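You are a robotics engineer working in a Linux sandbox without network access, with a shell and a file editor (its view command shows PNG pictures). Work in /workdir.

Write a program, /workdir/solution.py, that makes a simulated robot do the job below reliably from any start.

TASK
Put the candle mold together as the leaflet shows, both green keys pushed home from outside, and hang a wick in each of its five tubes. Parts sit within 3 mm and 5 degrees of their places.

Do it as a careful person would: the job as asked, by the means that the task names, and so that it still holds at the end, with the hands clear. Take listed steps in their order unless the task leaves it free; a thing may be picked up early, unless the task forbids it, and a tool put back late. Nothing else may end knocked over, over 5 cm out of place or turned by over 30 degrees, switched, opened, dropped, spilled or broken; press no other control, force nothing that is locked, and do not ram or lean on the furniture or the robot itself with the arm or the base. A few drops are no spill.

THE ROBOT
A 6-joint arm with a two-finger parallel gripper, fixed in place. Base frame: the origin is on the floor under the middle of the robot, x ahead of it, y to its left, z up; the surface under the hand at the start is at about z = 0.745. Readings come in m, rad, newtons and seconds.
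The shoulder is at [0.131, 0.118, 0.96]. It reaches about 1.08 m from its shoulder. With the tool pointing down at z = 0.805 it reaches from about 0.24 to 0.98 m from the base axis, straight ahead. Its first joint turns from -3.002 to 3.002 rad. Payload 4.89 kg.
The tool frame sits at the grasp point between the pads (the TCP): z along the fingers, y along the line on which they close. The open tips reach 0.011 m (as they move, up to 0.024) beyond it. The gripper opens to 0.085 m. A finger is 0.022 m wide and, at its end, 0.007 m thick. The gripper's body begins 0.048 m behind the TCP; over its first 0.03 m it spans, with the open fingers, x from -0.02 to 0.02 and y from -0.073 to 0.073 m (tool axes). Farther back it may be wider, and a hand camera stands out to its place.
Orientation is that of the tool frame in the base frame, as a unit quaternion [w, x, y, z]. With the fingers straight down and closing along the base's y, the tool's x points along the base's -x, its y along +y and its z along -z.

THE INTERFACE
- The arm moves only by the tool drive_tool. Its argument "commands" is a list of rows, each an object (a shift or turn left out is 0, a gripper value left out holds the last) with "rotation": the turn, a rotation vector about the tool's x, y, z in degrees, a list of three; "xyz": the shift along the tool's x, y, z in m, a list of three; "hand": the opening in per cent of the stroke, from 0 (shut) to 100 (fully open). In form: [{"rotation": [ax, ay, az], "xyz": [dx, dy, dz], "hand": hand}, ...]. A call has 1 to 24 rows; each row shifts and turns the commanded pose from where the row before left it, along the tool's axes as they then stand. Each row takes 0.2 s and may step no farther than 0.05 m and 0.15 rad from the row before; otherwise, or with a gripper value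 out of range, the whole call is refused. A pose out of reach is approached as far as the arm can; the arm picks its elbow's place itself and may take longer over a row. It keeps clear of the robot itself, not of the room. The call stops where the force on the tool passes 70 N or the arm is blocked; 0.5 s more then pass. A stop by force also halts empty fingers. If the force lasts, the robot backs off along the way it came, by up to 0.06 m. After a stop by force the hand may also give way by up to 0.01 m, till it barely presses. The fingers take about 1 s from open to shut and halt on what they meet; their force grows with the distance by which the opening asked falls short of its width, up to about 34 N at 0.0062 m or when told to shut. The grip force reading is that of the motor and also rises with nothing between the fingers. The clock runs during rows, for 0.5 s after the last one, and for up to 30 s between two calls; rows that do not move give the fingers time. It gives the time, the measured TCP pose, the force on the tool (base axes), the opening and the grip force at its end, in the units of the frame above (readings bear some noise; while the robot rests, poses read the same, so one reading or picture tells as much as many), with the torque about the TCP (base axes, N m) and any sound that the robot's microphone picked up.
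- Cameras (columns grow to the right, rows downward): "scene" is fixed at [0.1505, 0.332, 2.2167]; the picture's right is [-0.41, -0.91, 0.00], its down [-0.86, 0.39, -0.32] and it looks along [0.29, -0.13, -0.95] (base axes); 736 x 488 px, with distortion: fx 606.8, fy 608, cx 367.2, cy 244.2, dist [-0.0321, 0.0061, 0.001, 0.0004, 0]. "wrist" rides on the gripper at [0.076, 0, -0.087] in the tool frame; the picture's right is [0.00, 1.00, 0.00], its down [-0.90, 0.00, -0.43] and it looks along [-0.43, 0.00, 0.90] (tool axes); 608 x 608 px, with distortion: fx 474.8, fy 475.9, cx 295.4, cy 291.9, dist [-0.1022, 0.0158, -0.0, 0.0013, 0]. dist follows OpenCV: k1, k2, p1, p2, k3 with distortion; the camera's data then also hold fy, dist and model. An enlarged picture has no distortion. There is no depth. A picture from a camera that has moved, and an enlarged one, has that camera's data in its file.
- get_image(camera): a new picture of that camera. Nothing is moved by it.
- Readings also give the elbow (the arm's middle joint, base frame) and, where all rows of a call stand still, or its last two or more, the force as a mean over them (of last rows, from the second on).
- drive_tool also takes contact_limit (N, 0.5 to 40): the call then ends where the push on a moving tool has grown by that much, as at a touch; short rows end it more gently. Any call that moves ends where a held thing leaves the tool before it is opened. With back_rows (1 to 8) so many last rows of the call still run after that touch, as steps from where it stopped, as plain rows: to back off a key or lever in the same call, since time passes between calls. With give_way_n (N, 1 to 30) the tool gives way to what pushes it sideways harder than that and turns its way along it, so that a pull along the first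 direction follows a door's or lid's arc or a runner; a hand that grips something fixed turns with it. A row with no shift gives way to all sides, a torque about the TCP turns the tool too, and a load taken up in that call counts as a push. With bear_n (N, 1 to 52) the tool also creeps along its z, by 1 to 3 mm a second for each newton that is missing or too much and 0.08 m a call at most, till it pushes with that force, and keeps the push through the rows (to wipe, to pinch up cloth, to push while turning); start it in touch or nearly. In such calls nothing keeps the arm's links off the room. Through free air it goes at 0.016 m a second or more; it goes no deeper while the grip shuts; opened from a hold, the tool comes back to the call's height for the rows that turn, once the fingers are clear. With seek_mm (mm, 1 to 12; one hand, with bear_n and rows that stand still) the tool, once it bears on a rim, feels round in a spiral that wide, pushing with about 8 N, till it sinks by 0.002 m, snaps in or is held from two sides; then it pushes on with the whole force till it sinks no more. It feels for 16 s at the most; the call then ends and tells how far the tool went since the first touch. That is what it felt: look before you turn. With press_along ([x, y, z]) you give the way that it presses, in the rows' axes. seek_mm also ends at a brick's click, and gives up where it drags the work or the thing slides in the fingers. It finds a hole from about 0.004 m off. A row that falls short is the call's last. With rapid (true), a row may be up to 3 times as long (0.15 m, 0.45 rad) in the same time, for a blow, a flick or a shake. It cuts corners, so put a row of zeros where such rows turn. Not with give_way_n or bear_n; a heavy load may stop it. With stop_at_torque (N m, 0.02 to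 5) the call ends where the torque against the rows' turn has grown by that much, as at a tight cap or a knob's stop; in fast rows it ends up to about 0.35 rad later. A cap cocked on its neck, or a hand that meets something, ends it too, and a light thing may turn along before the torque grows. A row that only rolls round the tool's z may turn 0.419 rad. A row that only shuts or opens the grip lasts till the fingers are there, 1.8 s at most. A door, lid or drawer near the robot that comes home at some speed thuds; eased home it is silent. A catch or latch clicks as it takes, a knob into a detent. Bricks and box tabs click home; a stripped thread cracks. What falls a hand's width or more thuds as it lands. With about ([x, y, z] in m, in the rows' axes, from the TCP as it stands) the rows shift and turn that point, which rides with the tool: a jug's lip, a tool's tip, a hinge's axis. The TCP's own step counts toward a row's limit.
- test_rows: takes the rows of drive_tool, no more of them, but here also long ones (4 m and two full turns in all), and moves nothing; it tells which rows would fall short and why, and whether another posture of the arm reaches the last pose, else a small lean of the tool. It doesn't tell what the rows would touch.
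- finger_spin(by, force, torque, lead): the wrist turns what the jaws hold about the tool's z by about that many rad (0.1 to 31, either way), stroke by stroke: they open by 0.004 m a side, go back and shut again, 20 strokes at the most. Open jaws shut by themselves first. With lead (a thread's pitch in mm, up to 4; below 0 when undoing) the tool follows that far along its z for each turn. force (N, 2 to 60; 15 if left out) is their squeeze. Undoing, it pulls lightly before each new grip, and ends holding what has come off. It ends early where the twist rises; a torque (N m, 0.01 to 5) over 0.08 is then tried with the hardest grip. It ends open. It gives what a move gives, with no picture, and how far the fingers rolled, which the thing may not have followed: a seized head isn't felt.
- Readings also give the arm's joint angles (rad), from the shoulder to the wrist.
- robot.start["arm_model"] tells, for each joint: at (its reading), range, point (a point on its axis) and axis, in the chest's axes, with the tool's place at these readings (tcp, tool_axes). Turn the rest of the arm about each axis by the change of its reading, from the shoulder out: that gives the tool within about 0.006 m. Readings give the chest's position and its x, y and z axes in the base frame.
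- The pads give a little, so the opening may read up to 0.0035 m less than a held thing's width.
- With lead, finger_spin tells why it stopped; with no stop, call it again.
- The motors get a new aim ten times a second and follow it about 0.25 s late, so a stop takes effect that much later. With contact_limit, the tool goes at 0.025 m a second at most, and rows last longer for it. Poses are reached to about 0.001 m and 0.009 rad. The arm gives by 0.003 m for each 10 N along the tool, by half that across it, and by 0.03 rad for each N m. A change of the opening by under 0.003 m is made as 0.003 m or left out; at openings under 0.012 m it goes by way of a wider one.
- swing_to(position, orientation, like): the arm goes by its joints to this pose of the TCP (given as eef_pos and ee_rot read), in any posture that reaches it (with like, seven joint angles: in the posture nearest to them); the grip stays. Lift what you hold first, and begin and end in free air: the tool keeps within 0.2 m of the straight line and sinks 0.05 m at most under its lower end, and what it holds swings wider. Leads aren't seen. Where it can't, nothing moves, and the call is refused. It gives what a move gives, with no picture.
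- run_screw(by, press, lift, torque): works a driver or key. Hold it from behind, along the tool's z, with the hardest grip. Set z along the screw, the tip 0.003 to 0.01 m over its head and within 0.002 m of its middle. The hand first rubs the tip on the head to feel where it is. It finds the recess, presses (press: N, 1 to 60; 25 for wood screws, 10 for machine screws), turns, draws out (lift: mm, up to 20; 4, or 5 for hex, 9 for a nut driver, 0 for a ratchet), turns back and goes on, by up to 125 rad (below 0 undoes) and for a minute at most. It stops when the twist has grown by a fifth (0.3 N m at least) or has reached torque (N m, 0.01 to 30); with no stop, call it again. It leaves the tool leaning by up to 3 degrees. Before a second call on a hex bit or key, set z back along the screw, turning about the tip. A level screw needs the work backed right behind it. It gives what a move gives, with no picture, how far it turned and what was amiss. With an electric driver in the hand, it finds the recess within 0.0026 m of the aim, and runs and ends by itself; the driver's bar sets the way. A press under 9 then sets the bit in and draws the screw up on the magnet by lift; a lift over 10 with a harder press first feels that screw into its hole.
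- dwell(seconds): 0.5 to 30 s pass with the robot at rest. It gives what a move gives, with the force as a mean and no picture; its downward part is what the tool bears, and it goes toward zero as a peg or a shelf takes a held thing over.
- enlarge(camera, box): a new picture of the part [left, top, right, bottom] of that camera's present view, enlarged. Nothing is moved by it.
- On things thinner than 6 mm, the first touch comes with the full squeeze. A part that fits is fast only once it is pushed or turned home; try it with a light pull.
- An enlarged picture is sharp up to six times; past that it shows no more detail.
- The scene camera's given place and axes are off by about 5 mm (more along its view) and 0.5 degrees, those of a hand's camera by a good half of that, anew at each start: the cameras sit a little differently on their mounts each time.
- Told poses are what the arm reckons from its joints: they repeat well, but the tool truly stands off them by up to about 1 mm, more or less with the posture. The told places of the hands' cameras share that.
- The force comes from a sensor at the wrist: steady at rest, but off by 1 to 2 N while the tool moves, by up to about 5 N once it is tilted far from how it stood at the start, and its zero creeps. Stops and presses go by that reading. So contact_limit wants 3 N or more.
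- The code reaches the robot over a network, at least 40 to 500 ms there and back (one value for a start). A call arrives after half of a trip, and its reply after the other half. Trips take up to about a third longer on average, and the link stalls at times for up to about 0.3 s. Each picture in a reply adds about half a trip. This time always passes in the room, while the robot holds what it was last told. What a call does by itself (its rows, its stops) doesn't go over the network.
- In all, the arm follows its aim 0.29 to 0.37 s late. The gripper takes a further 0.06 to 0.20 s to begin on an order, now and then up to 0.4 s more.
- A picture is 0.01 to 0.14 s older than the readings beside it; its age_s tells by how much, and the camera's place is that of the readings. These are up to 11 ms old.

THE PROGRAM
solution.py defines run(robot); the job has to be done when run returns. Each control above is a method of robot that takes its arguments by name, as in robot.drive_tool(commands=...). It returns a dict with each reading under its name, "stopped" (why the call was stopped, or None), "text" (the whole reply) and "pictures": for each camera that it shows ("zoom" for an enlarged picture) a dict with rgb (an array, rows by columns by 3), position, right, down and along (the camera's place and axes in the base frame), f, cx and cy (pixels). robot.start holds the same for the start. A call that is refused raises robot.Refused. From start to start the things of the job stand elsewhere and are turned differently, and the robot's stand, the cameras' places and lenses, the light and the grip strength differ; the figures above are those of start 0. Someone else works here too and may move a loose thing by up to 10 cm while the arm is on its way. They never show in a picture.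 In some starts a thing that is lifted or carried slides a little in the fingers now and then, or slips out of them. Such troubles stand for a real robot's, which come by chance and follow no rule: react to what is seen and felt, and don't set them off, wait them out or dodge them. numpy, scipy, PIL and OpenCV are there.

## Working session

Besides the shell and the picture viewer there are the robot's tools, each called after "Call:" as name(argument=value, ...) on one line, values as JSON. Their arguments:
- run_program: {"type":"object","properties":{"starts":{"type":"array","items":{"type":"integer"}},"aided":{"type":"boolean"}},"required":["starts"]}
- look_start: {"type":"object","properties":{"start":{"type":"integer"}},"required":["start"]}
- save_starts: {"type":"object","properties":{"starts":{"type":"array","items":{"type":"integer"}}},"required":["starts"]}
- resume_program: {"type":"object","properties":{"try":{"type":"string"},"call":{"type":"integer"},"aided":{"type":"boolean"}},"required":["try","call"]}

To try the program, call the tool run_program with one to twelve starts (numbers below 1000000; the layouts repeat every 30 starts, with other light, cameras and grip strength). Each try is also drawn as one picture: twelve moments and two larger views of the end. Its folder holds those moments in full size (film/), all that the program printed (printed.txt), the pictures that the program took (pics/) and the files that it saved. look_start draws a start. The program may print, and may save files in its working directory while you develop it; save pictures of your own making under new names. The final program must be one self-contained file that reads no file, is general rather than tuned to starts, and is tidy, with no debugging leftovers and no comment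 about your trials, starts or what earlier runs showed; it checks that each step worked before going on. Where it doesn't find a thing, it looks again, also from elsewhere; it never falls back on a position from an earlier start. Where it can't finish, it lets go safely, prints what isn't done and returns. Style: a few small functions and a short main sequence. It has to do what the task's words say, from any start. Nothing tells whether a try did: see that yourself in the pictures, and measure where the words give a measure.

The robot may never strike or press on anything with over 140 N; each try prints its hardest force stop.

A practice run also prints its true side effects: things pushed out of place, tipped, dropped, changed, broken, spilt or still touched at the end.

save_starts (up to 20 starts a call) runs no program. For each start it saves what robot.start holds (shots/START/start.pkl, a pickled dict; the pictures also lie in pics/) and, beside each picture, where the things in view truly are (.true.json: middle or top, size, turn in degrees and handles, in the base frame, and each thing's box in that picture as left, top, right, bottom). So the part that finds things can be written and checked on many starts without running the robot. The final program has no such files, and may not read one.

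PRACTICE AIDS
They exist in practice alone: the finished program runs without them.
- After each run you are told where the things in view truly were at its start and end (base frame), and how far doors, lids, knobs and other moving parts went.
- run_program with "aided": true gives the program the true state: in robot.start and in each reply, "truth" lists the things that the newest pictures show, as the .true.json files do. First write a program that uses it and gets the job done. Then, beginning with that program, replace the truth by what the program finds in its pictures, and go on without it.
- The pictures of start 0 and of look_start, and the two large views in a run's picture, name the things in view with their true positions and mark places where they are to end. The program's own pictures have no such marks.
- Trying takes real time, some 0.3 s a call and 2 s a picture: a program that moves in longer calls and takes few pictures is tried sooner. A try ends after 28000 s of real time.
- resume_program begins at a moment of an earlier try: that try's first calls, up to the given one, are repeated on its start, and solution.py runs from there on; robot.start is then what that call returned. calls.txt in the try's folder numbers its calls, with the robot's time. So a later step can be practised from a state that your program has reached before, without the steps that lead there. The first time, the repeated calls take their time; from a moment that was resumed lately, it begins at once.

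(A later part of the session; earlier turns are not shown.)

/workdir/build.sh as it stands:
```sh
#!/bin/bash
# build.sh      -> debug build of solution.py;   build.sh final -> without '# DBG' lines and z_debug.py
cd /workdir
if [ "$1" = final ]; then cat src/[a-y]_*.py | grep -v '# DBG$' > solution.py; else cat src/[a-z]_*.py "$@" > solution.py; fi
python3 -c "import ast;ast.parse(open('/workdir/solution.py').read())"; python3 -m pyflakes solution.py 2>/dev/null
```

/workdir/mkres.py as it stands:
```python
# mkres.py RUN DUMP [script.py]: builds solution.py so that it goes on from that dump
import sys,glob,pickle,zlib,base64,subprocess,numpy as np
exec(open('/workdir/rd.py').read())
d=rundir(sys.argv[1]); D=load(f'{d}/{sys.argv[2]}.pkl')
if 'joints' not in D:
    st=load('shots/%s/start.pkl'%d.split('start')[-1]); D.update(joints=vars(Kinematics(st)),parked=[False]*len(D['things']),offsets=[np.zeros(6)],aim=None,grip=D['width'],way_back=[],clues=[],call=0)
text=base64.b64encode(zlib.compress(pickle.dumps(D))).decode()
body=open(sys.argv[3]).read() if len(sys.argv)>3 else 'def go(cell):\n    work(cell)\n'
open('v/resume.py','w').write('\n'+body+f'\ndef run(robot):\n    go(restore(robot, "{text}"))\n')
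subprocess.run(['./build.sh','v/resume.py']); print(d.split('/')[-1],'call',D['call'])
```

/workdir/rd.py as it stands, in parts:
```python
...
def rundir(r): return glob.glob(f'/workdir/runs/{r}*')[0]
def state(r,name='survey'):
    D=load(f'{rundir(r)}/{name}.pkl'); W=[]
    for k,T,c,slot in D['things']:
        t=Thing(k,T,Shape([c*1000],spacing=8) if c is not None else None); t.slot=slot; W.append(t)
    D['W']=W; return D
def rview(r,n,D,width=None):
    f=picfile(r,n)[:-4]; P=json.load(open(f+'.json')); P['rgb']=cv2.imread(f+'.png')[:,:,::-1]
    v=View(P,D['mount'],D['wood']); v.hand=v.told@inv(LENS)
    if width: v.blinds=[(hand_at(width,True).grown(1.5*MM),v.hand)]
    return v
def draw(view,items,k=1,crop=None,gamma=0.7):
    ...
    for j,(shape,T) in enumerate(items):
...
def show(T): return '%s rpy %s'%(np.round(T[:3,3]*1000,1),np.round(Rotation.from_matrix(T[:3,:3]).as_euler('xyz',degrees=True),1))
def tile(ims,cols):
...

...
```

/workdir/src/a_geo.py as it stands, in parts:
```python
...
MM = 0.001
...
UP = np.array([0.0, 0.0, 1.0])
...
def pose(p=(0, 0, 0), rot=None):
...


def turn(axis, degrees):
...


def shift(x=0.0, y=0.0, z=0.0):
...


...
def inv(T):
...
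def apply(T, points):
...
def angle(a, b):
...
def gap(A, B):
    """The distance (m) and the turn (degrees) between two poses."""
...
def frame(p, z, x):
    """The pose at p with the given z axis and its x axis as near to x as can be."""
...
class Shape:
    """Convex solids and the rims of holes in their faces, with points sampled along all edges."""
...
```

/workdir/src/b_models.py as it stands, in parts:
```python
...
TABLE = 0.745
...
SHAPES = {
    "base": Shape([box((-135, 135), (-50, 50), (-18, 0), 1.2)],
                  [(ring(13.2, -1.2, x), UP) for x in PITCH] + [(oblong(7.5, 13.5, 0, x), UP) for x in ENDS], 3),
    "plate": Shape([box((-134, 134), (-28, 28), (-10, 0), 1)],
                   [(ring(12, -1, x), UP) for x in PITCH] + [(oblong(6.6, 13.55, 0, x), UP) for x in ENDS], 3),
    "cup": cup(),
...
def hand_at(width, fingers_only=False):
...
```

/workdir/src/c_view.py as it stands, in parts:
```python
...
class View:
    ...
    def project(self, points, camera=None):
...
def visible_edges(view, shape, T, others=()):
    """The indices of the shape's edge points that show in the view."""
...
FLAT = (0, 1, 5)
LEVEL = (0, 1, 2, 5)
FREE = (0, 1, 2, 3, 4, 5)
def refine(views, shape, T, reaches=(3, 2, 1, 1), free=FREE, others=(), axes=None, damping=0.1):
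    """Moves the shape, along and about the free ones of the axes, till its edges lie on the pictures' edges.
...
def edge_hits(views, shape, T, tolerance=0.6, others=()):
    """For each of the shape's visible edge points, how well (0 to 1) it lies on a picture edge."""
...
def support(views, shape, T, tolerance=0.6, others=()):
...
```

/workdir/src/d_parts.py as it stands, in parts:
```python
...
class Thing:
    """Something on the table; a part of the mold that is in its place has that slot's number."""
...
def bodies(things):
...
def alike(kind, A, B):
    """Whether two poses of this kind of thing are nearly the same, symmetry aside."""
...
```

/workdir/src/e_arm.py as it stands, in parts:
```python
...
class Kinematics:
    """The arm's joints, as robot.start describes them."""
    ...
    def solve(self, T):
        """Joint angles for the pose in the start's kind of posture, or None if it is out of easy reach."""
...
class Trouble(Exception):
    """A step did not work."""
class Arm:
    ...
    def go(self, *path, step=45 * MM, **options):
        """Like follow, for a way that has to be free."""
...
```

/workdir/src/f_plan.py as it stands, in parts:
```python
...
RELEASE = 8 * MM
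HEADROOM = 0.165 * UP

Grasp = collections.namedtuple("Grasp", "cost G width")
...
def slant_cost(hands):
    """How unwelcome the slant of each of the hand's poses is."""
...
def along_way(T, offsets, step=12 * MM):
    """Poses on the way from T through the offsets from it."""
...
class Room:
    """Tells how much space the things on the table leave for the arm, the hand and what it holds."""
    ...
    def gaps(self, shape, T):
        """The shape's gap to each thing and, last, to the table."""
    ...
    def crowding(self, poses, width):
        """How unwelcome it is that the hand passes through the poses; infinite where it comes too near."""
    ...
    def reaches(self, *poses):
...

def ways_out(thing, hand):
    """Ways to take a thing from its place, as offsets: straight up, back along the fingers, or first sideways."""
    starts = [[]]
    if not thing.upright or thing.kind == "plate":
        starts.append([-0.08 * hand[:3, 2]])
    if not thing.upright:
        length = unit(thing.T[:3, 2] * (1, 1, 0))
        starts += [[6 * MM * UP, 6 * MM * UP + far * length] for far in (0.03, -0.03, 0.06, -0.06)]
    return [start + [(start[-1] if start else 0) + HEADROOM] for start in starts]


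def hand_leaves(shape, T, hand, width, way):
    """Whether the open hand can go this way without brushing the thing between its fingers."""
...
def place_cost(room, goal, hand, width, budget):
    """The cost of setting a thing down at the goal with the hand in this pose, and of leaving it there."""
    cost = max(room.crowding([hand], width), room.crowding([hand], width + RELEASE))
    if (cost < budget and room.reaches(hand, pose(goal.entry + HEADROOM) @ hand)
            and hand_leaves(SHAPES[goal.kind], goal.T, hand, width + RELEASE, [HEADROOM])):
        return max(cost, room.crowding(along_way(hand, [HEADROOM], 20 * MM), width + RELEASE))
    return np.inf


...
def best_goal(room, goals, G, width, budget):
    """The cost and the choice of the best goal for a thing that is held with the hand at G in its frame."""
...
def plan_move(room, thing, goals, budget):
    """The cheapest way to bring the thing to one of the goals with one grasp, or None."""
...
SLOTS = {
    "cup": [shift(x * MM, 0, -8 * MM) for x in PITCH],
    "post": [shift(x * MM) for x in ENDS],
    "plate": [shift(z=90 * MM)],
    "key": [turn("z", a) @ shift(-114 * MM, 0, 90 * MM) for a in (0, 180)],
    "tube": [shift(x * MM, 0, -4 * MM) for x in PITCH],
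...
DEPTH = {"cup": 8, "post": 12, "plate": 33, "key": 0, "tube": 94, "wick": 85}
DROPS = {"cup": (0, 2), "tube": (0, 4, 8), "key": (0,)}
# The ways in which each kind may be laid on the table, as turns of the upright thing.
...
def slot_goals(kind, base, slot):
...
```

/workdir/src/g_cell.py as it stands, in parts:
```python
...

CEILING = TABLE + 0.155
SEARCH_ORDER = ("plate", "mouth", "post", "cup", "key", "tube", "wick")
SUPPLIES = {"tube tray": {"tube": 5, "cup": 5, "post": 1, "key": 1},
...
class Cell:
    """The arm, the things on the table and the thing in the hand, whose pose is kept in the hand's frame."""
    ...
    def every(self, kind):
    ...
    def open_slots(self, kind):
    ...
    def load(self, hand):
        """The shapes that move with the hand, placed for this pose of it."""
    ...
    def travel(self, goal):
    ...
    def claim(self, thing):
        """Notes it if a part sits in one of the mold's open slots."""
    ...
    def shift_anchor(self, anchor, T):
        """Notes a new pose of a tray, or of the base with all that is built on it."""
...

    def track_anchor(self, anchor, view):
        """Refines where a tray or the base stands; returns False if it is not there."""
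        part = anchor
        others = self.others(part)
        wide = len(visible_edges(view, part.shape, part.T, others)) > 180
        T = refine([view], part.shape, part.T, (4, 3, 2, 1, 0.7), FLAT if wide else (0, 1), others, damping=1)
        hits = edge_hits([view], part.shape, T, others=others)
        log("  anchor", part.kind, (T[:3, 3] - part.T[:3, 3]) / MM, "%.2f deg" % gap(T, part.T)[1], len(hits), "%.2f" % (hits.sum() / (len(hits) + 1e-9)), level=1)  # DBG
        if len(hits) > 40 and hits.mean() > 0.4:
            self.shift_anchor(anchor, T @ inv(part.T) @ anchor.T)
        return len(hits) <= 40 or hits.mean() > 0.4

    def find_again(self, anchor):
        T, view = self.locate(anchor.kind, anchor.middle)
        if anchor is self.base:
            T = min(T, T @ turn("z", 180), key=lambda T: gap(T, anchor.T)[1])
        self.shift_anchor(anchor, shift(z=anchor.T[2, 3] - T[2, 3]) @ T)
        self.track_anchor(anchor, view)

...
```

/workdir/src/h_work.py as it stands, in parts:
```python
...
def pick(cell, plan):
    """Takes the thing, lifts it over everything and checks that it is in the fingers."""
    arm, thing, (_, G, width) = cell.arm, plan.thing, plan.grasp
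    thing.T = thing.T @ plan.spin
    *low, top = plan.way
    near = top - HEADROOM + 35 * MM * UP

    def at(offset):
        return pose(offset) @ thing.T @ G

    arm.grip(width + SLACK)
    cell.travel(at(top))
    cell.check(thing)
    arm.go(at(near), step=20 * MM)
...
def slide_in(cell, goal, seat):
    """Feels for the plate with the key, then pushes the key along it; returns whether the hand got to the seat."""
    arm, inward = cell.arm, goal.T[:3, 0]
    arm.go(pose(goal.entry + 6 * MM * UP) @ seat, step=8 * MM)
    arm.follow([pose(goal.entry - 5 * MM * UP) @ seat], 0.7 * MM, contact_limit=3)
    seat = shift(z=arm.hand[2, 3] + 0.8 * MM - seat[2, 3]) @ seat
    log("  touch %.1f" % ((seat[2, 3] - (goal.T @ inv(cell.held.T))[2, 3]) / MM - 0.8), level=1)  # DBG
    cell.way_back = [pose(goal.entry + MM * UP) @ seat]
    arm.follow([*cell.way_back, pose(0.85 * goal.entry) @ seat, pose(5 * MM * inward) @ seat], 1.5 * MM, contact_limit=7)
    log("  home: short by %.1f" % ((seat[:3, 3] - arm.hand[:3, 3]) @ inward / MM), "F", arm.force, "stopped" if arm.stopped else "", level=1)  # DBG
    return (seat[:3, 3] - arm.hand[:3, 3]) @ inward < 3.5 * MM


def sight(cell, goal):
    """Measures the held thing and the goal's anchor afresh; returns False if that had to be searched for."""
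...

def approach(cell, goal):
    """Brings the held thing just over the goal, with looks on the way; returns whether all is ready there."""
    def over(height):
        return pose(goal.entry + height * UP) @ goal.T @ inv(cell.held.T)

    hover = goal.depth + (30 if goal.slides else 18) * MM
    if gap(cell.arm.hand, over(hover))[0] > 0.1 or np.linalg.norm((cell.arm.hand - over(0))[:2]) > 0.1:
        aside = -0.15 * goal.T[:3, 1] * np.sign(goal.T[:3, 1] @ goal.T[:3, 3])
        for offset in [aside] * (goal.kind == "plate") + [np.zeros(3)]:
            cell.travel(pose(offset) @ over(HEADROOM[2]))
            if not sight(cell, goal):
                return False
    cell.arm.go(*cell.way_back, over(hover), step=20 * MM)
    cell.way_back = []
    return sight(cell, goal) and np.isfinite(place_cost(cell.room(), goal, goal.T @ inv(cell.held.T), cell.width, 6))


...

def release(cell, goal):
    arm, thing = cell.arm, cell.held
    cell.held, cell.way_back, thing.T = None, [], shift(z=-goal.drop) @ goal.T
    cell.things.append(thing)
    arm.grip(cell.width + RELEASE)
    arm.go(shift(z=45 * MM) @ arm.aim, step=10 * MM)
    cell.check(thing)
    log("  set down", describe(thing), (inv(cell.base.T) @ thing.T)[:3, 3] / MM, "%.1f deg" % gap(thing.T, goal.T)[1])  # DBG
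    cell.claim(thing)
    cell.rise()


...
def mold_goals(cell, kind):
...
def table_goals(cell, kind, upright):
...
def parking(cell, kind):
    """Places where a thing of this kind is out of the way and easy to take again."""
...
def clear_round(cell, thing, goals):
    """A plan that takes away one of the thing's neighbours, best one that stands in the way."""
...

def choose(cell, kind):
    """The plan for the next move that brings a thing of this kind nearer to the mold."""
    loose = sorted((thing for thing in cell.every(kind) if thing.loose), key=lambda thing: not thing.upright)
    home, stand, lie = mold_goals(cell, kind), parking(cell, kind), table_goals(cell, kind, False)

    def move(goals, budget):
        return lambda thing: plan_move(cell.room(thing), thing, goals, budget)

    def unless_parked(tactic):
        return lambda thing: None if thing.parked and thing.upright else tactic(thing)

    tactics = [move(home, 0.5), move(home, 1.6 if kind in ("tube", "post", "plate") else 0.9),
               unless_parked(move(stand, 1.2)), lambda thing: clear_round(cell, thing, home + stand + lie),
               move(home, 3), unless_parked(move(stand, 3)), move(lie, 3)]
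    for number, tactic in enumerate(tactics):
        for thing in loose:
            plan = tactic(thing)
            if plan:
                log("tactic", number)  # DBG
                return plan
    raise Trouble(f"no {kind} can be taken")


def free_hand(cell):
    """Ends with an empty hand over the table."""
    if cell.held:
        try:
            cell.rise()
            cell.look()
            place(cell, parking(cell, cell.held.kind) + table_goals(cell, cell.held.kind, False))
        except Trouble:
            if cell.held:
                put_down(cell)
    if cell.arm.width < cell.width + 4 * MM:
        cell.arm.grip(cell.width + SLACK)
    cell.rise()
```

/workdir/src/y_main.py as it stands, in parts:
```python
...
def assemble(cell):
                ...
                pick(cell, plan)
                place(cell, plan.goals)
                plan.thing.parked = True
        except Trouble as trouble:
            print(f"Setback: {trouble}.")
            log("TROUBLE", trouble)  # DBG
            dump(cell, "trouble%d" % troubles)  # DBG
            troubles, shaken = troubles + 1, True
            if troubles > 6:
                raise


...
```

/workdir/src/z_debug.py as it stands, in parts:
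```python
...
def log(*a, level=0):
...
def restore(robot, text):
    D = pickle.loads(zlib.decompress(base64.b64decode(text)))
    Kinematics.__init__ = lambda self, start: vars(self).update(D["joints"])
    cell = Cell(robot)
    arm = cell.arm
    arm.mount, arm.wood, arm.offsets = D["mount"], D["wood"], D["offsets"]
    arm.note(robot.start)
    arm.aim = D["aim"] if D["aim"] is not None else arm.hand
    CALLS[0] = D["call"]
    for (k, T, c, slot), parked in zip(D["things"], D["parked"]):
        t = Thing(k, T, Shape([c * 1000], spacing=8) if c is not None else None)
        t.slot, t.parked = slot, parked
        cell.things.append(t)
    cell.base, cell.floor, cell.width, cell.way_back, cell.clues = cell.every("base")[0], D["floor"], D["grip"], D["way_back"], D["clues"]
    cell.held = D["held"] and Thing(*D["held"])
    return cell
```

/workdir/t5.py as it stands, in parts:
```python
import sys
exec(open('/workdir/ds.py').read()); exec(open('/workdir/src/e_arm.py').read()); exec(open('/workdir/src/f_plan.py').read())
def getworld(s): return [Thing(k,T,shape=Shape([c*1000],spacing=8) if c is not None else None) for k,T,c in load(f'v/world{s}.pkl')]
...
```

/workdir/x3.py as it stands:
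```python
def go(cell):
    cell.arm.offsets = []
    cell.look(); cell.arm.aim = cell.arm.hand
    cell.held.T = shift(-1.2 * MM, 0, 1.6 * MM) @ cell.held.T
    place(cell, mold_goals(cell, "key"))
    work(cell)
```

```bash
cd /workdir && python3 - <<'E'
def sub(f,a,b,n=1):
    s=open(f).read(); assert s.count(a)>=1,(f,a); open(f,'w').write(s.replace(a,b) if n==0 else s.replace(a,b,n))
g='src/g_cell.py'
s=open(g).read()
a=s.index('    def track_anchor'); b=s.index('    def find_again')
s=s[:a]+'''    def track_anchor(self, anchor, view):
        """Refines where a tray or the base stands; returns False if it is not there."""
        others = self.others(anchor)
        wide = len(visible_edges(view, anchor.shape, anchor.T, others)) > 180
        T = refine([view], anchor.shape, anchor.T, (4, 3, 2, 1, 0.7), FLAT if wide else (0, 1), others, damping=1)
        hits = edge_hits([view], anchor.shape, T, others=others)
        log("  anchor", anchor.kind, (T[:3, 3] - anchor.T[:3, 3]) / MM, "%.2f deg" % gap(T, anchor.T)[1], len(hits), "%.2f" % (hits.sum() / (len(hits) + 1e-9)), level=1)  # DBG
        if len(hits) > 40 and hits.mean() > 0.4:
            self.shift_anchor(anchor, T)
        return len(hits) <= 40 or hits.mean() > 0.4

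'''+s[b:]
open(g,'w').write(s)
sub('src/f_plan.py','''    if not thing.upright:
        length''','''    if thing.kind == "key":
        starts.append([-0.03 * thing.T[:3, 0]])
    elif not thing.upright:
        length''')
sub('src/z_debug.py','t = Thing(k, T, Shape','t = Thing(k, frame(T[:3, 3], T[:3, 2], T[:3, 0]), Shape')
sub('rd.py','t=Thing(k,T,Shape','t=Thing(k,frame(T[:3,3],T[:3,2],T[:3,0]),Shape')
E
ls runs/013_start5/*.pkl | head -5; cat > x2.py <<'E'
exec(open('/workdir/rd.py').read())
D=state('013','s014'); W=D['W']
base=[t for t in W if t.kind=='base'][0]
J=Kinematics(load('shots/5/start.pkl')); 
key=[t for t in W if t.kind=='key' and t.loose][0]
room=Room([t for t in W if t is not key],D['floor'],J)
p=plan_move(room,key,slot_goals('key',base,1),3); print(p and (p.cost,show(p.grasp.G)))
for G in (pose((-0.0137,0,0.0265))@turn('x',180),pose((-0.0137,0,0.0265))@turn('y',180)):
  print('pick',J.solve(key.T@G))
  for g in slot_goals('key',base,1):
    h=g.T@G; w=0.014
    print(show(h),slant_cost(h),room.crowding([h],w),room.crowding([h],w+RELEASE),J.solve(h),J.solve(pose(g.entry+HEADROOM)@h),hand_leaves(SHAPES['key'],g.T,h,w+RELEASE,[HEADROOM]),room.gaps(hand_at(w),h).min())
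calls=[int(l.split()[0]) for l in open(rundir('013')+'/calls.txt') if 'get_image' in l]; calls=[c for c in calls if c>265][2:5]; print(calls)
vs=[rview('013',n,D,0.022) for n in calls]
key=base.T@SLOTS['key'][0]
oth=bodies(t for t in W if t.kind!='key')
T=refine(vs,SHAPES['key'],key,(3,2,1,0.7),LEVEL,oth); print('key',show(inv(key)@T),support(vs,SHAPES['key'],T,others=oth))
items=[(SHAPES['key'],T)]
for t in W:
    if t.kind in('base','plate','post') and (t.slot is not None or t is base):
        oth=bodies(o for o in W if o is not t)
        T=refine(vs,t.shape,t.T,(3,2,1,0.7),FREE,oth); print(t.kind,show(inv(key)@T),support(vs,t.shape,T,others=oth))
ims=[]
for v in vs:
    u=v.project(key[None,:3,3])[0].astype(int); r=60
    ims.append(draw(v,items,3.2,(u[0]-r,u[1]-r,u[0]+r,u[1]+r)))
cv2.imwrite('v/a.png',tile(ims,3))
E
python3 x2.py
```

```text
runs/013_start5/end.pkl
runs/013_start5/s010.pkl
runs/013_start5/s014.pkl
runs/013_start5/s033.pkl
runs/013_start5/s042.pkl
None
pick [ 0.24  0.58  1.87  2.45  1.57 -1.44]
[524.4 692.1 879.1] rpy [ 180.     0.  -127.1] 3.302551638326682e-08 0.11692251012396135 0.07242621747910424 [ 0.82  0.93  0.88  1.81  1.57 -0.11] None True 0.002014697529375553
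pick [0.24 0.58 1.87 2.45 1.57 1.71]
[524.4 692.1 879.1] rpy [180.    0.   52.9] 0.07999996697642928 0.11692251012396135 0.07242621747910424 None None True 0.002014697529375553
[275, 277, 279]
key [-1.6 -1.   0.8] rpy [0.  0.  0.9] 0.9340411
base [114.1  -0.1 -88.7] rpy [-0.6 -0.2  0.1] 0.7830407
post [221.4   0.1 -89. ] rpy [0.2 0.  0.1] 0.805292468179356
post [  5.9  -0.4 -89.4] rpy [-0.  -0.1  0.6] 0.8369797
plate [113.3  -0.1   0.8] rpy [ 0.6 -0.1  0.4] 0.8689528
```

View /workdir/v/a.png

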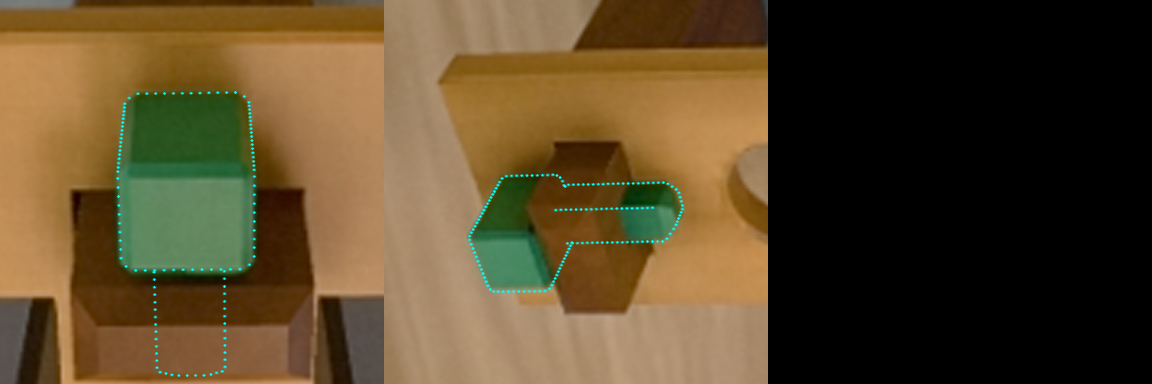

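```bash
cd /workdir && python3 - <<'E'
def sub(f,a,b,n=1):
    s=open(f).read(); assert s.count(a)>=1,(f,a); open(f,'w').write(s.replace(a,b) if n==0 else s.replace(a,b,n))
p='src/f_plan.py'; g='src/g_cell.py'; h='src/h_work.py'
sub(p,'HEADROOM = 0.165 * UP\n','CEILING = TABLE + 0.155\n')
sub(g,'CEILING = TABLE + 0.155\n','')
sub(p,'''def ways_out(thing, hand):''','''def headroom(shape, T):
    """The way up that takes a shape in this pose over all the parts."""
    return max(CEILING + 10 * MM - apply(T, shape.corners)[:, 2].min(), 45 * MM) * UP


def ways_out(thing, hand):''')
sub(p,'''    return [start + [(start[-1] if start else 0) + HEADROOM] for start in starts]''',
'''    return [start + [(start[-1] * (1, 1, 0) if start else 0) + headroom(thing.shape, thing.T)] for start in starts]''')
sub(p,'''    if (cost < budget and room.reaches(hand, pose(goal.entry + HEADROOM) @ hand)
            and hand_leaves(SHAPES[goal.kind], goal.T, hand, width + RELEASE, [HEADROOM])):
        return max(cost, room.crowding(along_way(hand, [HEADROOM], 20 * MM), width + RELEASE))''',
'''    lift = headroom(SHAPES[goal.kind], goal.T)
    if (cost < budget and room.reaches(hand, pose(goal.entry + lift) @ hand)
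            and hand_leaves(SHAPES[goal.kind], goal.T, hand, width + RELEASE, [lift])):
        return max(cost, room.crowding(along_way(hand, [lift], 20 * MM), width + RELEASE))''')
sub(p,'DROPS = {"cup": (0, 2), "tube": (0, 4, 8), "key": (0,)}','DROPS = {"cup": (0, 2), "tube": (0, 4, 8)}')
sub(h,'near = top - HEADROOM + 35 * MM * UP','near = (low[-1] if low else 0) + 35 * MM * UP')
sub(h,'pose(5 * MM * inward) @ seat]','pose(2 * MM * inward) @ seat]')
sub(h,'return (seat[:3, 3] - arm.hand[:3, 3]) @ inward < 3.5 * MM','return (seat[:3, 3] - arm.hand[:3, 3]) @ inward < 2 * MM')
s=open(h).read()
a=s.index('def approach'); b=s.index('def release')
s=s[:a]+'''def approach(cell, goal, from_afar):
    """Brings the held thing just over the goal, with looks on the way; returns whether all is ready there."""
    def over(offset):
        return pose(goal.entry + offset) @ goal.T @ inv(cell.held.T)

    if from_afar:
        lift, aside = headroom(cell.held.shape, goal.T), -0.15 * goal.T[:3, 1] * np.sign(goal.T[:3, 1] @ goal.T[:3, 3])
        for offset in [lift + aside + 0.06 * UP, lift] if goal.kind == "plate" else [lift]:
            cell.travel(over(offset))
            if not sight(cell, goal):
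                return False
    cell.arm.go(*cell.way_back, over((goal.depth + (28 if goal.slides else 18) * MM) * UP), step=20 * MM)
    cell.way_back = []
    return sight(cell, goal) and np.isfinite(place_cost(cell.room(), goal, goal.T @ inv(cell.held.T), cell.width, 6))


def place(cell, goals):
    """Sets the held thing down at the best of the goals and checks that it stays there."""
    thing, tried = cell.held, None
    for nudge in np.array([(0, 0, 0), (0, 0, 0), (0, 1.5, 0), (0, -1.5, 0), (1.5, 0, 0), (-1.5, 0, 0)]) * MM:
        _, goal = best_goal(cell.room(), goals, inv(thing.T), cell.width, 6)
        if goal is None:
            raise Trouble(f"the {thing.kind} cannot be set down as it sits in the fingers")
        tried = goal if approach(cell, goal, goal is not tried) else None
        if tried and (slide_in if goal.slides else lower_in)(cell, goal, goal.T @ pose(nudge) @ inv(thing.T)):
            return release(cell, goal)
    raise Trouble(f"the {thing.kind} does not go in")


'''+s[b:]
a=s.index('def choose'); b=s.index('def free_hand')
s=s[:a]+'''def stopovers(cell, goals, onward):
    """Those of the goals from which a thing can easily go on to one of the onward goals."""
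    room, verdicts = cell.room(), []
    for goal in goals:
        twins = [verdict for other, verdict in zip(goals, verdicts) if alike(goal.kind, other.T, goal.T)]
        verdicts.append(twins[0] if twins else plan_move(room, Thing(goal.kind, goal.T), onward, 1.6) is not None)
    return list(itertools.compress(goals, verdicts))


def plans(cell, kind):
    """Tries for the next move that brings a thing of this kind nearer to the mold, the simplest and safest first."""
    loose = sorted((thing for thing in cell.every(kind) if thing.loose), key=lambda thing: not thing.upright)
    unsettled = [thing for thing in loose if not (thing.parked and thing.upright)]
    fallen = [thing for thing in loose if not thing.upright]

    def moves(things, goals, budget):
        log("  tactic", len(things), len(goals), budget)  # DBG
        return (plan_move(cell.room(thing), thing, goals, budget) for thing in things if goals)

    home = mold_goals(cell, kind)
    yield from moves(loose, home, 0.5)
    yield from moves(loose, home, 1.6 if kind in ("tube", "post", "plate") else 0.9)
    stand = stopovers(cell, parking(cell, kind), home)
    yield from moves(unsettled, stand, 1.2)
    yield from (clear_round(cell, thing, home + stand) for thing in unsettled)
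    yield from moves(loose, home, 3)
    yield from moves(unsettled, stand, 3)
    lie = stopovers(cell, table_goals(cell, kind, False), home + stand) if fallen else []
    yield from moves(fallen, lie, 1.6)
    yield from (clear_round(cell, thing, lie) for thing in fallen if lie)
    yield from moves(fallen, lie, 3)


def choose(cell, kind):
    for plan in filter(None, plans(cell, kind)):
        return plan
    raise Trouble(f"no {kind} can be taken")


'''+s[b:]
open(h,'w').write(s)
sub('src/y_main.py','if troubles > 6:','if troubles > 3:')
E
cat t5.py; cat > t6.py <<'E'
# virtual run: plans all moves on a saved world (dataset start number, or RUN:DUMP) with ideal execution
exec(open('/workdir/rd.py').read())
import types
def world(arg):
    cell=Cell.__new__(Cell)
    if ':' in arg:
        r,n=arg.split(':'); D=state(r,n); W=D['W']; J=Kinematics.__new__(Kinematics); vars(J).update(D['joints'])
        for t,p in zip(W,D['parked']): t.parked=p
    else:
        W=[Thing(k,T,Shape([c*1000],spacing=8) if c is not None else None) for k,T,c in load(f'v/world{arg}.pkl')]; J=Kinematics(load(f'shots/{arg}/start.pkl'))
    cell.things,cell.held,cell.arm=W,None,types.SimpleNamespace(joints=J); cell.base=cell.every('base')[0]; cell.floor=cell.base.T[2,3]-18*MM
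    return cell
def log(*a,level=0): pass
if __name__=='__main__':
  for arg in sys.argv[1:]:
    cell=world(arg); t00=time.time(); out=[]
    for _ in range(45):
        kind=next((k for k in SLOTS if cell.open_slots(k)),None)
        if kind is None: break
        t0=time.time()
        try: p=choose(cell,kind)
        except Trouble as e: out.append('FAIL %s (%.0fs)'%(e,time.time()-t0)); break
        t=p.thing; c,g=best_goal(cell.room(t),p.goals,p.grasp.G,p.grasp.width,6)
        hand=t.T@p.spin@p.grasp.G
        note='%s%s%s %.1f'%(t.kind,'' if t.upright else '~','' if g.slot is not None else '>rack' if g.anchor else '>stand' if g.T[2,2]>0.9 else '>lie',p.cost)
        if angle(hand[:3,2],-UP)>20: note+=' s%.0f'%angle(hand[:3,2],-UP)
        if len(p.way)>1: note+=' w%d'%len(p.way)
        if time.time()-t0>10: note+=' (%.0fs)'%(time.time()-t0)
        out.append(note)
        t.T=shift(z=-g.drop)@g.T; t.parked=True; cell.claim(t)
    print(arg,'%.0fs:'%(time.time()-t00),', '.join(out),flush=True)
E
ls v/world*.pkl; python3 - <<'E'
import pickle
print(pickle.load(open('/workdir/v/world5.pkl','rb'))[0])
E
```

```text
import sys
exec(open('/workdir/ds.py').read()); exec(open('/workdir/src/e_arm.py').read()); exec(open('/workdir/src/f_plan.py').read())
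def getworld(s): return [Thing(k,T,shape=Shape([c*1000],spacing=8) if c is not None else None) for k,T,c in load(f'v/world{s}.pkl')]
def respin(t):
    if t.kind in('cup','tube') and not t.upright: t.T=frame(t.T[:3,3],t.T[:3,2],UP)
for s in map(int,sys.argv[1:]):
    W=getworld(s); K=Kinematics(load(f'shots/{s}/start.pkl')); B=W[0]; floor=B.T[2,3]-.018
    for t in W: respin(t)
    out=[]
    for kind in SLOTS:
        for slot,t in enumerate([t for t in W if t.kind==kind]):
            t0=time.time()
            if os.environ.get('V') and out: print(out.pop(),flush=True)
            p=plan_move(Room([x for x in W if x is not t],floor,K),t,slot_goals(kind,B,slot)+(slot_goals(kind,B,1-slot) if kind=='key' else []),2.5)
            tilt=angle(t.T[:3,2],UP)
            if p:
                goal=best_goal(Room([x for x in W if x is not t],floor,K),p.goals,p.grasp.G,p.grasp.width,9)[1]; H=t.T@p.spin@p.grasp.G; tip=apply(p.grasp.G,(0,0,fingertip(p.grasp.width)))*1000
                if p.cost>0.75 or tilt>5 or kind=='plate' or slot==0 and s==3: out.append('%s t%.0f c%.2f w%.0f tip%s pitch%.0f/%.0f way%d drop%.0f %.0fs'%(kind,tilt,p.cost,p.grasp.width*1000,np.round(tip).astype(int).tolist(),angle(H[:3,2],-UP),angle((goal.T@p.grasp.G)[:3,2],-UP),len(p.way),goal.drop*1000,time.time()-t0))
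            else: out.append('%s t%.0f NONE %.0fs'%(kind,tilt,time.time()-t0))
            t.T=B.T@SLOTS[kind][slot]; t.slot=slot
    print(s,'\n   '.join(out),flush=True)
v/world0.pkl
v/world1.pkl
v/world11.pkl
v/world12.pkl
v/world13.pkl
v/world19.pkl
v/world2.pkl
v/world20.pkl
v/world25.pkl
v/world27.pkl
v/world28.pkl
v/world3.pkl
v/world4.pkl
v/world5.pkl
v/world8.pkl
('base', array([[ 0.59973103, -0.80020166,  0.        ,  0.44764925],
       [ 0.80020166,  0.59973103,  0.        ,  0.59007588],
       [ 0.        ,  0.        ,  1.        ,  0.76262258],
       [ 0.        ,  0.        ,  0.        ,  1.        ]]), None)
```

```bash
cd /workdir && export OMP_NUM_THREADS=1 OPENBLAS_NUM_THREADS=1 && python3 mkres.py 011 trouble2 x3.py && (nohup python3 t6.py 20 0 1 2 3 4 5 8 11 12 13 19 25 27 28 > v/t6.txt 2>&1 &) ; sleep 2; ps aux --sort=-%cpu | head -4 | cut -c1-150
```

```text
011_start5 call 0
USER       PID %CPU %MEM    VSZ   RSS TTY      STAT START   TIME COMMAND
root      1988  0.2  0.0      0     0 ?        I    20:04   0:35 [kdamond.0]
```

Call:
resume_program(try="011_start5", call=265)

```text
start 5: the program ran to its end; ended at 1352 s after 309 calls; force stops 0; side effects: none; picture: runs/014_start5/film.png
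truly, at the start (base frame, m): soapstone mold base middle [0.448, 0.589, 0.754], turned 53.0 degrees; rubber tip cup middle [0.078, 0.722, 0.753], turned -34.0 degrees; tin candle tube middle [0.154, 0.908, 0.81], turned -94.0 degrees; waxed wick middle [0.678, 0.521, 0.82], turned 40.0 degrees; rubber tip cup middle [0.13, 0.776, 0.765], turned 146.0 degrees; tin candle tube middle [0.215, 0.867, 0.81], turned -105.0 degrees; waxed wick middle [0.71, 0.483, 0.82], turned 40.0 degrees; rubber tip cup middle [0.138, 0.715, 0.753], turned -141.0 degrees; tin candle tube middle [0.227, 0.691, 0.81], turned 12.0 degrees; waxed wick middle [0.743, 0.445, 0.82], turned 40.0 degrees; rubber tip cup middle [0.229, 0.776, 0.765], turned -5.0 degrees; tin candle tube middle [0.262, 0.839, 0.81], turned -133.0 degrees; waxed wick middle [0.775, 0.407, 0.82], turned 40.0 degrees; rubber tip cup middle [0.297, 0.779, 0.765], turned 134.0 degrees; tin candle tube middle [0.354, 0.806, 0.814], turned -45.0 degrees; waxed wick middle [0.807, 0.368, 0.82], turned 40.0 degrees
truly, at the end (base frame, m): soapstone mold base middle [0.448, 0.589, 0.754], turned 53.0 degrees; tin candle tube middle [0.47, 0.618, 0.812], turned -119.0 degrees; waxed wick middle [0.426, 0.561, 0.83], turned -35.0 degrees; tin candle tube middle [0.427, 0.56, 0.812], turned -60.0 degrees; waxed wick middle [0.448, 0.589, 0.83], turned -37.0 degrees; tin candle tube middle [0.405, 0.532, 0.812], turned -3.0 degrees; waxed wick middle [0.469, 0.618, 0.83], turned -37.0 degrees; tin candle tube middle [0.449, 0.59, 0.812], turned -130.0 degrees; waxed wick middle [0.405, 0.532, 0.83], turned -37.0 degrees; tin candle tube middle [0.492, 0.647, 0.812], turned -61.0 degrees; waxed wick middle [0.451, 0.694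, 0.762], turned -140.0 degrees; walnut post middle [0.513, 0.675, 0.814], turned -127.0 degrees; green wooden key middle [0.381, 0.502, 0.863], turned -128.0 degrees; walnut post middle [0.383, 0.503, 0.814], turned 53.0 degrees; green wooden key middle [0.514, 0.677, 0.863], turned 51.0 degrees; oak top plank middle [0.449, 0.589, 0.848], turned 53.0 degrees
Setback: the wick does not go in.
Setback: a wick is not where it was.
Setback: no wick can be taken.
Setback: no wick can be taken.
Giving up: no wick can be taken.
Not in place: 1 x wick
```

```bash
cd /workdir && cat v/t6.txt; grep -v "^    " runs/014_start5/log.txt | grep -v "tactic\|inspect" | cut -c1-150 | awk '/plan tube/{n++} n<3 || /set down|plan|TROUB|home/' | head -90
```

```text
20 260s: cup 0.2, cup 0.4, cup 0.4, cup 0.4, cup 0.1, post 0.0, post~ 1.0 s45, plate 0.8 w2, key 0.3, key>stand 0.2 (52s), key 0.3, tube 0.2 (37s), tube 0.8 (37s), tube 0.8 (35s), tube 1.1 s30 (36s), tube 0.8 (22s), wick 0.1, wick 0.1, wick 0.1, wick 0.1, wick 0.1
0 223s: cup 0.1, cup 0.1, cup 0.1, cup 0.2, cup 0.2, post 0.0, post~>lie 1.6 s30 w2 (43s), post~ 1.0 s45, plate 0.9 w2, key 0.4, key 0.3, tube 0.1, tube 0.1, tube 0.1, tube 0.3, FAIL no tube can be taken (147s)
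1 359s: cup 0.2, cup 0.4, cup 0.1, cup 0.1, cup 0.1, post -0.0, FAIL no post can be taken (344s)
2 32s: cup 0.1, cup 0.1, cup 0.1, cup 0.4, cup~ 0.4 s27, post -0.0, post 0.0, plate 0.8 w2, key 0.3, key 0.4, tube 0.1, tube 0.3, tube 0.3, tube 0.1, tube~ 1.5 s59 w2, wick 0.1, wick 0.1, wick 0.1, wick 0.0, wick 0.1
3 220s: cup 0.4 (17s), cup 0.1 (12s), cup 0.6 (19s), cup 0.8 (19s), cup>stand 0.8 (16s), cup 0.1, post 0.2, post -0.0, plate 0.9 w2, key 0.3, key~>stand 1.3 s45 (71s), key 0.3, tube 0.1, tube 0.1, tube 0.3, tube 0.1 (13s), tube 0.8 (23s), wick 0.2, wick 0.2, wick 0.2, wick 0.2, wick 0.1
  held key [-0.   0.1  0.1] [-0.   0.4  0. ] score 1.09 3
  held key [-0.3 -0.   0.1] [ 0.  -0.1 -0. ] score 1.19 3
  anchor base [0.6 1.3 0. ] 0.00 deg 93 1.00
  held key [-0.3  0.   0.2] [ 0.  -0.4  0. ] score 1.22 3
  anchor base [-0.  -0.1  0. ] 0.00 deg 87 0.99
  touch -0.6
  home: short by -1.9 F [-1.  -0.5  0.4] 
  track key [-0.8 -1.1  0. ] 2.2 deg, score 1.38
  set down key [382, 502, 863] tilt 0 slot None [-115.4   -0.1   90. ] 2.2 deg [33s #12]
  anchor base [ 0.3 -0.7  0. ] 0.13 deg 222 0.76
  anchor base [-0.4  0.1  0. ] 0.02 deg 189 0.99
plan key [594, 252, 755] tilt 0 slot None cost 0.37 tip [-13.7   0.    3.5] slant 0 way 1 [46s #16]
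  track key [-0.1  0.4  0. ] 0.2 deg, score 1.41
  track key [-0.2  0.6  0. ] 0.3 deg, score 1.30
  gripped 14.1 of 14.0
  held key [ 0.6  0.3 -0.1] [0.  0.1 0. ] score 1.28 3
  held key [-0.1  0.   0.2] [-0.   0.8 -0. ] score 1.37 3
  anchor base [-0.1  0.4  0. ] 0.00 deg 64 1.00
  held key [-0.2 -0.   0.1] [-0.   0.5 -0. ] score 1.41 3
  anchor base [-0.2 -0.1  0. ] 0.00 deg 57 1.00
  touch 1.0
  home: short by -1.7 F [0.4 1.1 1.3] 
  track key [0.5 0.5 0. ] 0.1 deg, score 1.36
  set down key [514, 678, 863] tilt 0 slot None [114.7  -0.1  90. ] 0.1 deg [101s #35]
  anchor base [ 0.6 -0.8  0. ] 0.07 deg 198 0.78
  anchor base [-0.1  0.2  0. ] 0.16 deg 189 0.96
plan tube [226, 691, 810] tilt 0 slot None cost 0.07 tip [ 0.  0. 97.] slant 0 way 1 [113s #39]
  track tube [0.1 0.2 0. ] 0.0 deg, score 1.36
  track tube [0.  0.4 0. ] 0.0 deg, score 1.17
  gripped 26.4 of 27.0
  held tube [-0.3 -0.1 -0.6] [0.  0.1 0. ] score 0.89 3
  held tube [ 0.1 -0.  -0.1] [ 0. -0. -0.] score 0.90 3
  anchor base [-0.4  0.1  0. ] 0.00 deg 171 0.98
  held tube [ 0.1  0.  -0. ] [-0.  0.  0.] score 0.89 3
  anchor base [0.2 0.2 0. ] 0.00 deg 153 0.99
  home: short by 0.6 F [0.2 0.2 0.5] stopped
  track tube [-0.2  0.2  0. ] 0.0 deg, score 1.12
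  set down tube [404, 533, 812] tilt 0 slot None [-71.9   0.3  -4. ] 0.0 deg [165s #58]
plan tube [214, 867, 810] tilt 0 slot None cost 0.43 tip [-1.2  0.  95.7] slant 15 way 1 [184s #58]
  track tube [0.  0.5 0. ] 0.0 deg, score 1.33
  track tube [ 0.2 -0.4  0. ] 0.0 deg, score 1.19
  gripped 25.2 of 27.0
  held tube [-0.6 -0.1  0.2] [ 0.   0.6 -0. ] score 0.90 3
  held tube [-0.   0.   0.1] [-0.  0.  0.] score 0.90 3
  anchor base [-0.2  0.1  0. ] 0.00 deg 156 1.00
  held tube [ 0. -0.  0.] [0. 0. 0.] score 0.90 3
  anchor base [-0.4  0.   0. ] 0.00 deg 160 1.00
  home: short by -0.2 F [-0.3  1.6  1. ] 
  track tube [0.5 0.3 0. ] 0.0 deg, score 1.18
  set down tube [426, 562, 812] tilt 0 slot None [-35.5  -0.2  -4. ] 0.0 deg [257s #77]
plan tube [261, 840, 810] tilt 0 slot None cost 0.43 tip [-1.2  0.  95.7] slant 15 way 1 [262s #77]
  home: short by 0.1 F [-0.6  1.1  1.1] 
  set down tube [448, 592, 812] tilt 0 slot None [ 1.4  0.7 -4. ] 0.0 deg [328s #96]
plan tube [153, 908, 810] tilt 0 slot None cost 0.34 tip [-1.2  0.  95.7] slant 15 way 1 [336s #96]
  home: short by 1.2 F [-0.2  1.7  1.3] 
  set down tube [470, 620, 812] tilt 0 slot None [37.1 -0.3 -4. ] 0.0 deg [404s #115]
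plan tube [352, 807, 814] tilt 0 slot None cost 0.32 tip [-3.  0. 97.] slant 0 way 1 [408s #115]
  home: short by 1.2 F [-0.3  0.5  2. ] stopped
  set down tube [492, 649, 812] tilt 0 slot None [73.1 -0.1 -4. ] 0.0 deg [473s #134]
plan wick [775, 407, 820] tilt 0 slot None cost 0.14 tip [0.  0.  3.5] slant 0 way 1 [498s #146]
  home: short by 0.6 F [-0.2  0.4  2.1] stopped
  set down wick [404, 533, 829] tilt 0 slot None [-72.    0.4 102. ] 0.1 deg [563s #165]
plan wick [678, 522, 819] tilt 0 slot None cost 0.19 tip [0.  0.  3.5] slant 0 way 1 [563s #165]
  home: short by 0.2 F [-0.6  0.5  1.7] stopped
  set down wick [426, 561, 829] tilt 0 slot None [-36.   -0.4 102. ] 0.1 deg [631s #184]
plan wick [710, 484, 820] tilt 0 slot None cost 0.16 tip [0.  0.  3.5] slant 0 way 1 [631s #184]
  home: short by 2.6 F [-0.4  0.2  1.5] stopped
  set down wick [448, 590, 829] tilt 0 slot None [ -0.2  -0.8 102. ] 0.2 deg [693s #203]
plan wick [807, 369, 820] tilt 0 slot None cost 0.17 tip [0.  0.  3.5] slant 0 way 1 [693s #203]
  home: short by 3.2 F [-0.9  0.4  1.8] stopped
  home: short by 3.3 F [-1.3  0.3  1.4] stopped
  home: short by 3.3 F [-0.7  0.   2. ] stopped
  home: short by 3.2 F [-0.9 -0.1  1.4] stopped
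  home: short by 3.1 F [0.4 0.2 1.9] stopped
  home: short by 3.7 F [-0.8  0.6  1. ] stopped
TROUBLE the wick does not go in [850s #244]
plan wick [743, 446, 820] tilt 0 slot None cost 0.17 tip [0.  0.  3.5] slant 0 way 1 [903s #260]
  home: short by 1.1 F [-0.7  0.3  1.8] stopped
  set down wick [469, 619, 829] tilt 0 slot None [ 36.   -0.5 102. ] 0.2 deg [970s #279]
plan wick [375, 342, 754] tilt 81 slot None cost 1.15 tip [4.1 0.  6.9] slant 30 way 1 [1014s #279]
  home: short by -2.3 F [-2.5  1.8  4.1] 
TROUBLE a wick is not where it was [1121s #301]
TROUBLE no wick can be taken [1153s #309]
TROUBLE no wick can be taken [1160s #309]
```

View /workdir/runs/014_start5/film.png

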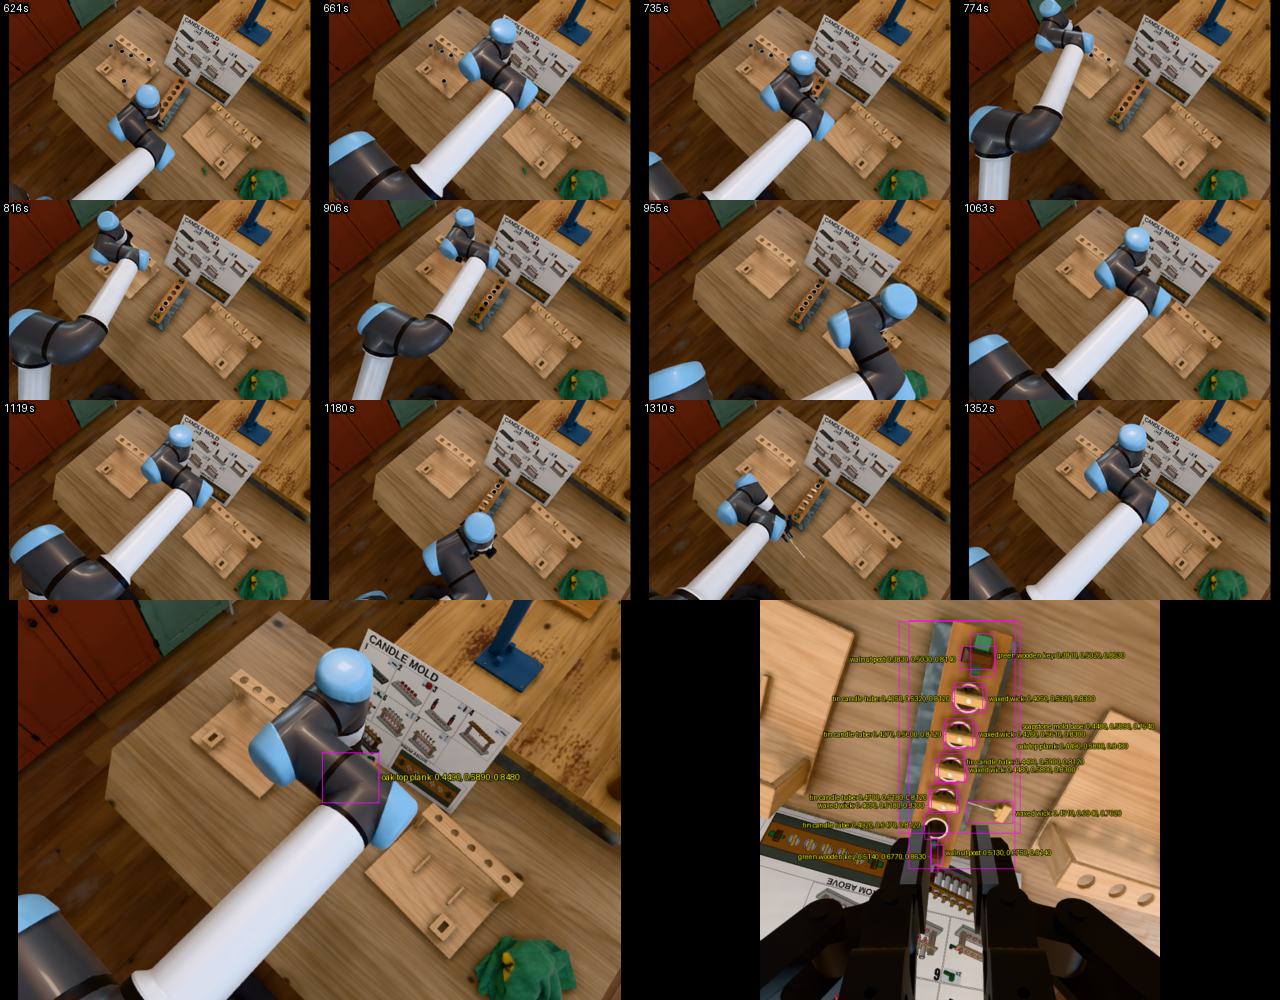

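```bash
cd /workdir && awk '/plan wick/{n++} n>=3' runs/014_start5/log.txt | grep -v "^    drive\|inspect" | cut -c1-130 | awk '/look #/{printf "%s", $2; next} {print}' | head -24;  awk '/plan wick \[375/{n++} n>=1' runs/014_start5/log.txt | cut -c1-170 | head -36; grep -A22 "set down tube \[492" runs/014_start5/log.txt | grep -v "^    " | cut -c1-120; grep -B1 -A12 "TROUBLE the wick does" runs/014_start5/log.txt | grep -v "^    " | cut -c1-120
```

```text
plan wick [710, 484, 820] tilt 0 slot None cost 0.16 tip [0.  0.  3.5] slant 0 way 1 [631s #184]
    grip 21.0 -> 20.7 F [-0.8  0.6  1.1] 
#187  track wick [0.  0.8 0. ] 0.5 deg, score 1.19
#189  track wick [0.1 0.2 0. ] 0.3 deg, score 1.22
    grip 2.0 -> 8.7 F [-0.7  0.5  1. ] 
  gripped 8.7 of 9.0
#193  held wick [-0.1 -0.1 -1. ] [-0.  -0.4  0. ] score 1.29 3
#195  held wick [-17.4   0.1  -4. ] [  0.  -25.4   0. ] score 1.01 108
  anchor base [ 1.  -0.7  0. ] 0.00 deg 123 0.91
#197  held wick [18.1  0.1  3.2] [-0.  25.4  0. ] score 1.02 108
  anchor base [-0.8  0.6  0. ] 0.00 deg 142 1.00
  home: short by 2.6 F [-0.4  0.2  1.5] stopped
    grip 17.0 -> 16.8 F [-0.6  0.1  1.4] 
#203  track wick [ 0.5 -0.7  0. ] 0.2 deg, score 1.27
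  set down wick [448, 590, 829] tilt 0 slot None [ -0.2  -0.8 102. ] 0.2 deg [693s #203]
  tactic 2 2 0.5 [693s #203]
plan wick [807, 369, 820] tilt 0 slot None cost 0.17 tip [0.  0.  3.5] slant 0 way 1 [693s #203]
    grip 21.0 -> 20.7 F [-0.5  0.5  1.3] 
#206  track wick [-0.1  0.4  0. ] 0.1 deg, score 1.11
#208  track wick [0.6 0.7 0. ] 0.1 deg, score 1.22
    grip 2.0 -> 8.7 F [-0.9  1.   1.7] 
  gripped 8.7 of 9.0
#212  held wick [-0.  -0.3 -1. ] [ 0.  -0.5 -0. ] score 1.06 3
#214  held wick [ 1.2  0.4 -0.5] [-0.   0.9 -0. ] score 1.03 3
plan wick [375, 342, 754] tilt 81 slot None cost 1.15 tip [4.1 0.  6.9] slant 30 way 1 [1014s #279]
    grip 21.0 -> 20.7 F [-0.8  0.1  0.7] 
    drive 24  off [-0.5  0.6 -0. ] 0.33 F [-0.6  0.6  2.7] 
    drive 1  off [-0.5  0.6 -0.1] 0.32 F [-0.2  0.9  2.6] 
    look #283
  track wick [-0.   0.1  0. ] 0.2 deg, score 1.34
    drive 10  off [-0.2  0.3 -0.2] 0.26 F [0.2 0.6 3.4] 
    look #285
  track wick [-0.6  0.3  0. ] 0.0 deg, score 1.35
    drive 9 {'contact_limit': 6} off [ 0.2  0.3 -0.5] 0.27 F [-0.4  0.7  4.1] 
    grip 2.0 -> 9.3 F [-0.4  0.7  4.2] 
  gripped 9.3 of 9.0
    drive 20  off [ 0.4  0.5 -0.4] 0.27 F [-0.5  0.9  2.6] 
    look #289
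  held wick [-6.3  0.5  6. ] [-0. -8. -0.] score 1.01 108
    drive 4  off [ 0.8  0.4 -0.9] 0.20 F [-0.2  0.9  2.1] 
    drive 24  off [ 0.1  0.5 -0.5] 0.34 F [0.3 0.6 2.2] 
    drive 2  off [-0.   0.5 -0.5] 0.44 F [0.5 0.8 2. ] 
    look #293
  held wick [-23.8   0.4  11.4] [ -0.  -24.3  -0. ] score 1.12 108
  anchor base [-0.2  0.4  0. ] 0.00 deg 80 0.94
    drive 7  off [-0.3  0.2  0.4] 0.29 F [-1.1  0.2  1.2] 
    look #295
  held wick [-0.  -0.1  0.2] [ 0.   0.3 -0. ] score 1.08 3
  anchor base [ 1.7 -1.   0. ] 0.00 deg 118 0.80
    drive 3  off [-0.1  0.8 -0.5] 0.21 F [-1.3  1.1  1.2] 
    drive 22 {'contact_limit': 6} off [-1.   0.9 -0.3] 0.21 F [-0.9  0.7  0.8] 
    drive 9 {'contact_limit': 6} off [-0.7  0.6  1.2] 0.26 F [-2.5  1.8  4.1] 
  home: short by -2.3 F [-2.5  1.8  4.1] 
    grip 17.0 -> 16.8 F [-2.1  0.8  1.6] 
    drive 8  off [ 0.3  0.1 -0.2] 0.26 F [-0.5  0.6  0.4] 
    look #301
  track wick [ 1.  -1.1  0. ] 0.9 deg, score 0.31
TROUBLE a wick is not where it was [1121s #301]
search [0.5 0.6 0.8] {'wick': 1} [1121s #301]
    drive 19  off [ 0.7  0.2 -0.3] 0.42 F [-1.4  0.4  0.5] 
  set down tube [492, 649, 812] tilt 0 slot None [73.1 -0.1 -4. ] 0.0 deg [473s #134]
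  anchor base [ 0.2 -1.   0. ] 0.13 deg 199 0.78
  anchor base [-1.5  0.7  0. ] 0.52 deg 149 0.40
locate base 0 0.65 True [485s #140]
locate base 0 0.61 True [489s #142]
locate base -22 0.62 True [493s #144]
locate base -22 0.79 True [497s #146]
  anchor base [-0.2  0.2  0. ] 0.01 deg 199 0.88
  inspect cup 0 []
  inspect cup 1 []
  inspect cup 2 []
  home: short by 3.7 F [-0.8  0.6  1. ] stopped
TROUBLE the wick does not go in [850s #244]
  held wick [ 0.2  0.  -0.2] [-0.   0.2  0. ] score 1.01 3
search [0.4 0.3 0.8] {'wick': 1} [882s #252]
```

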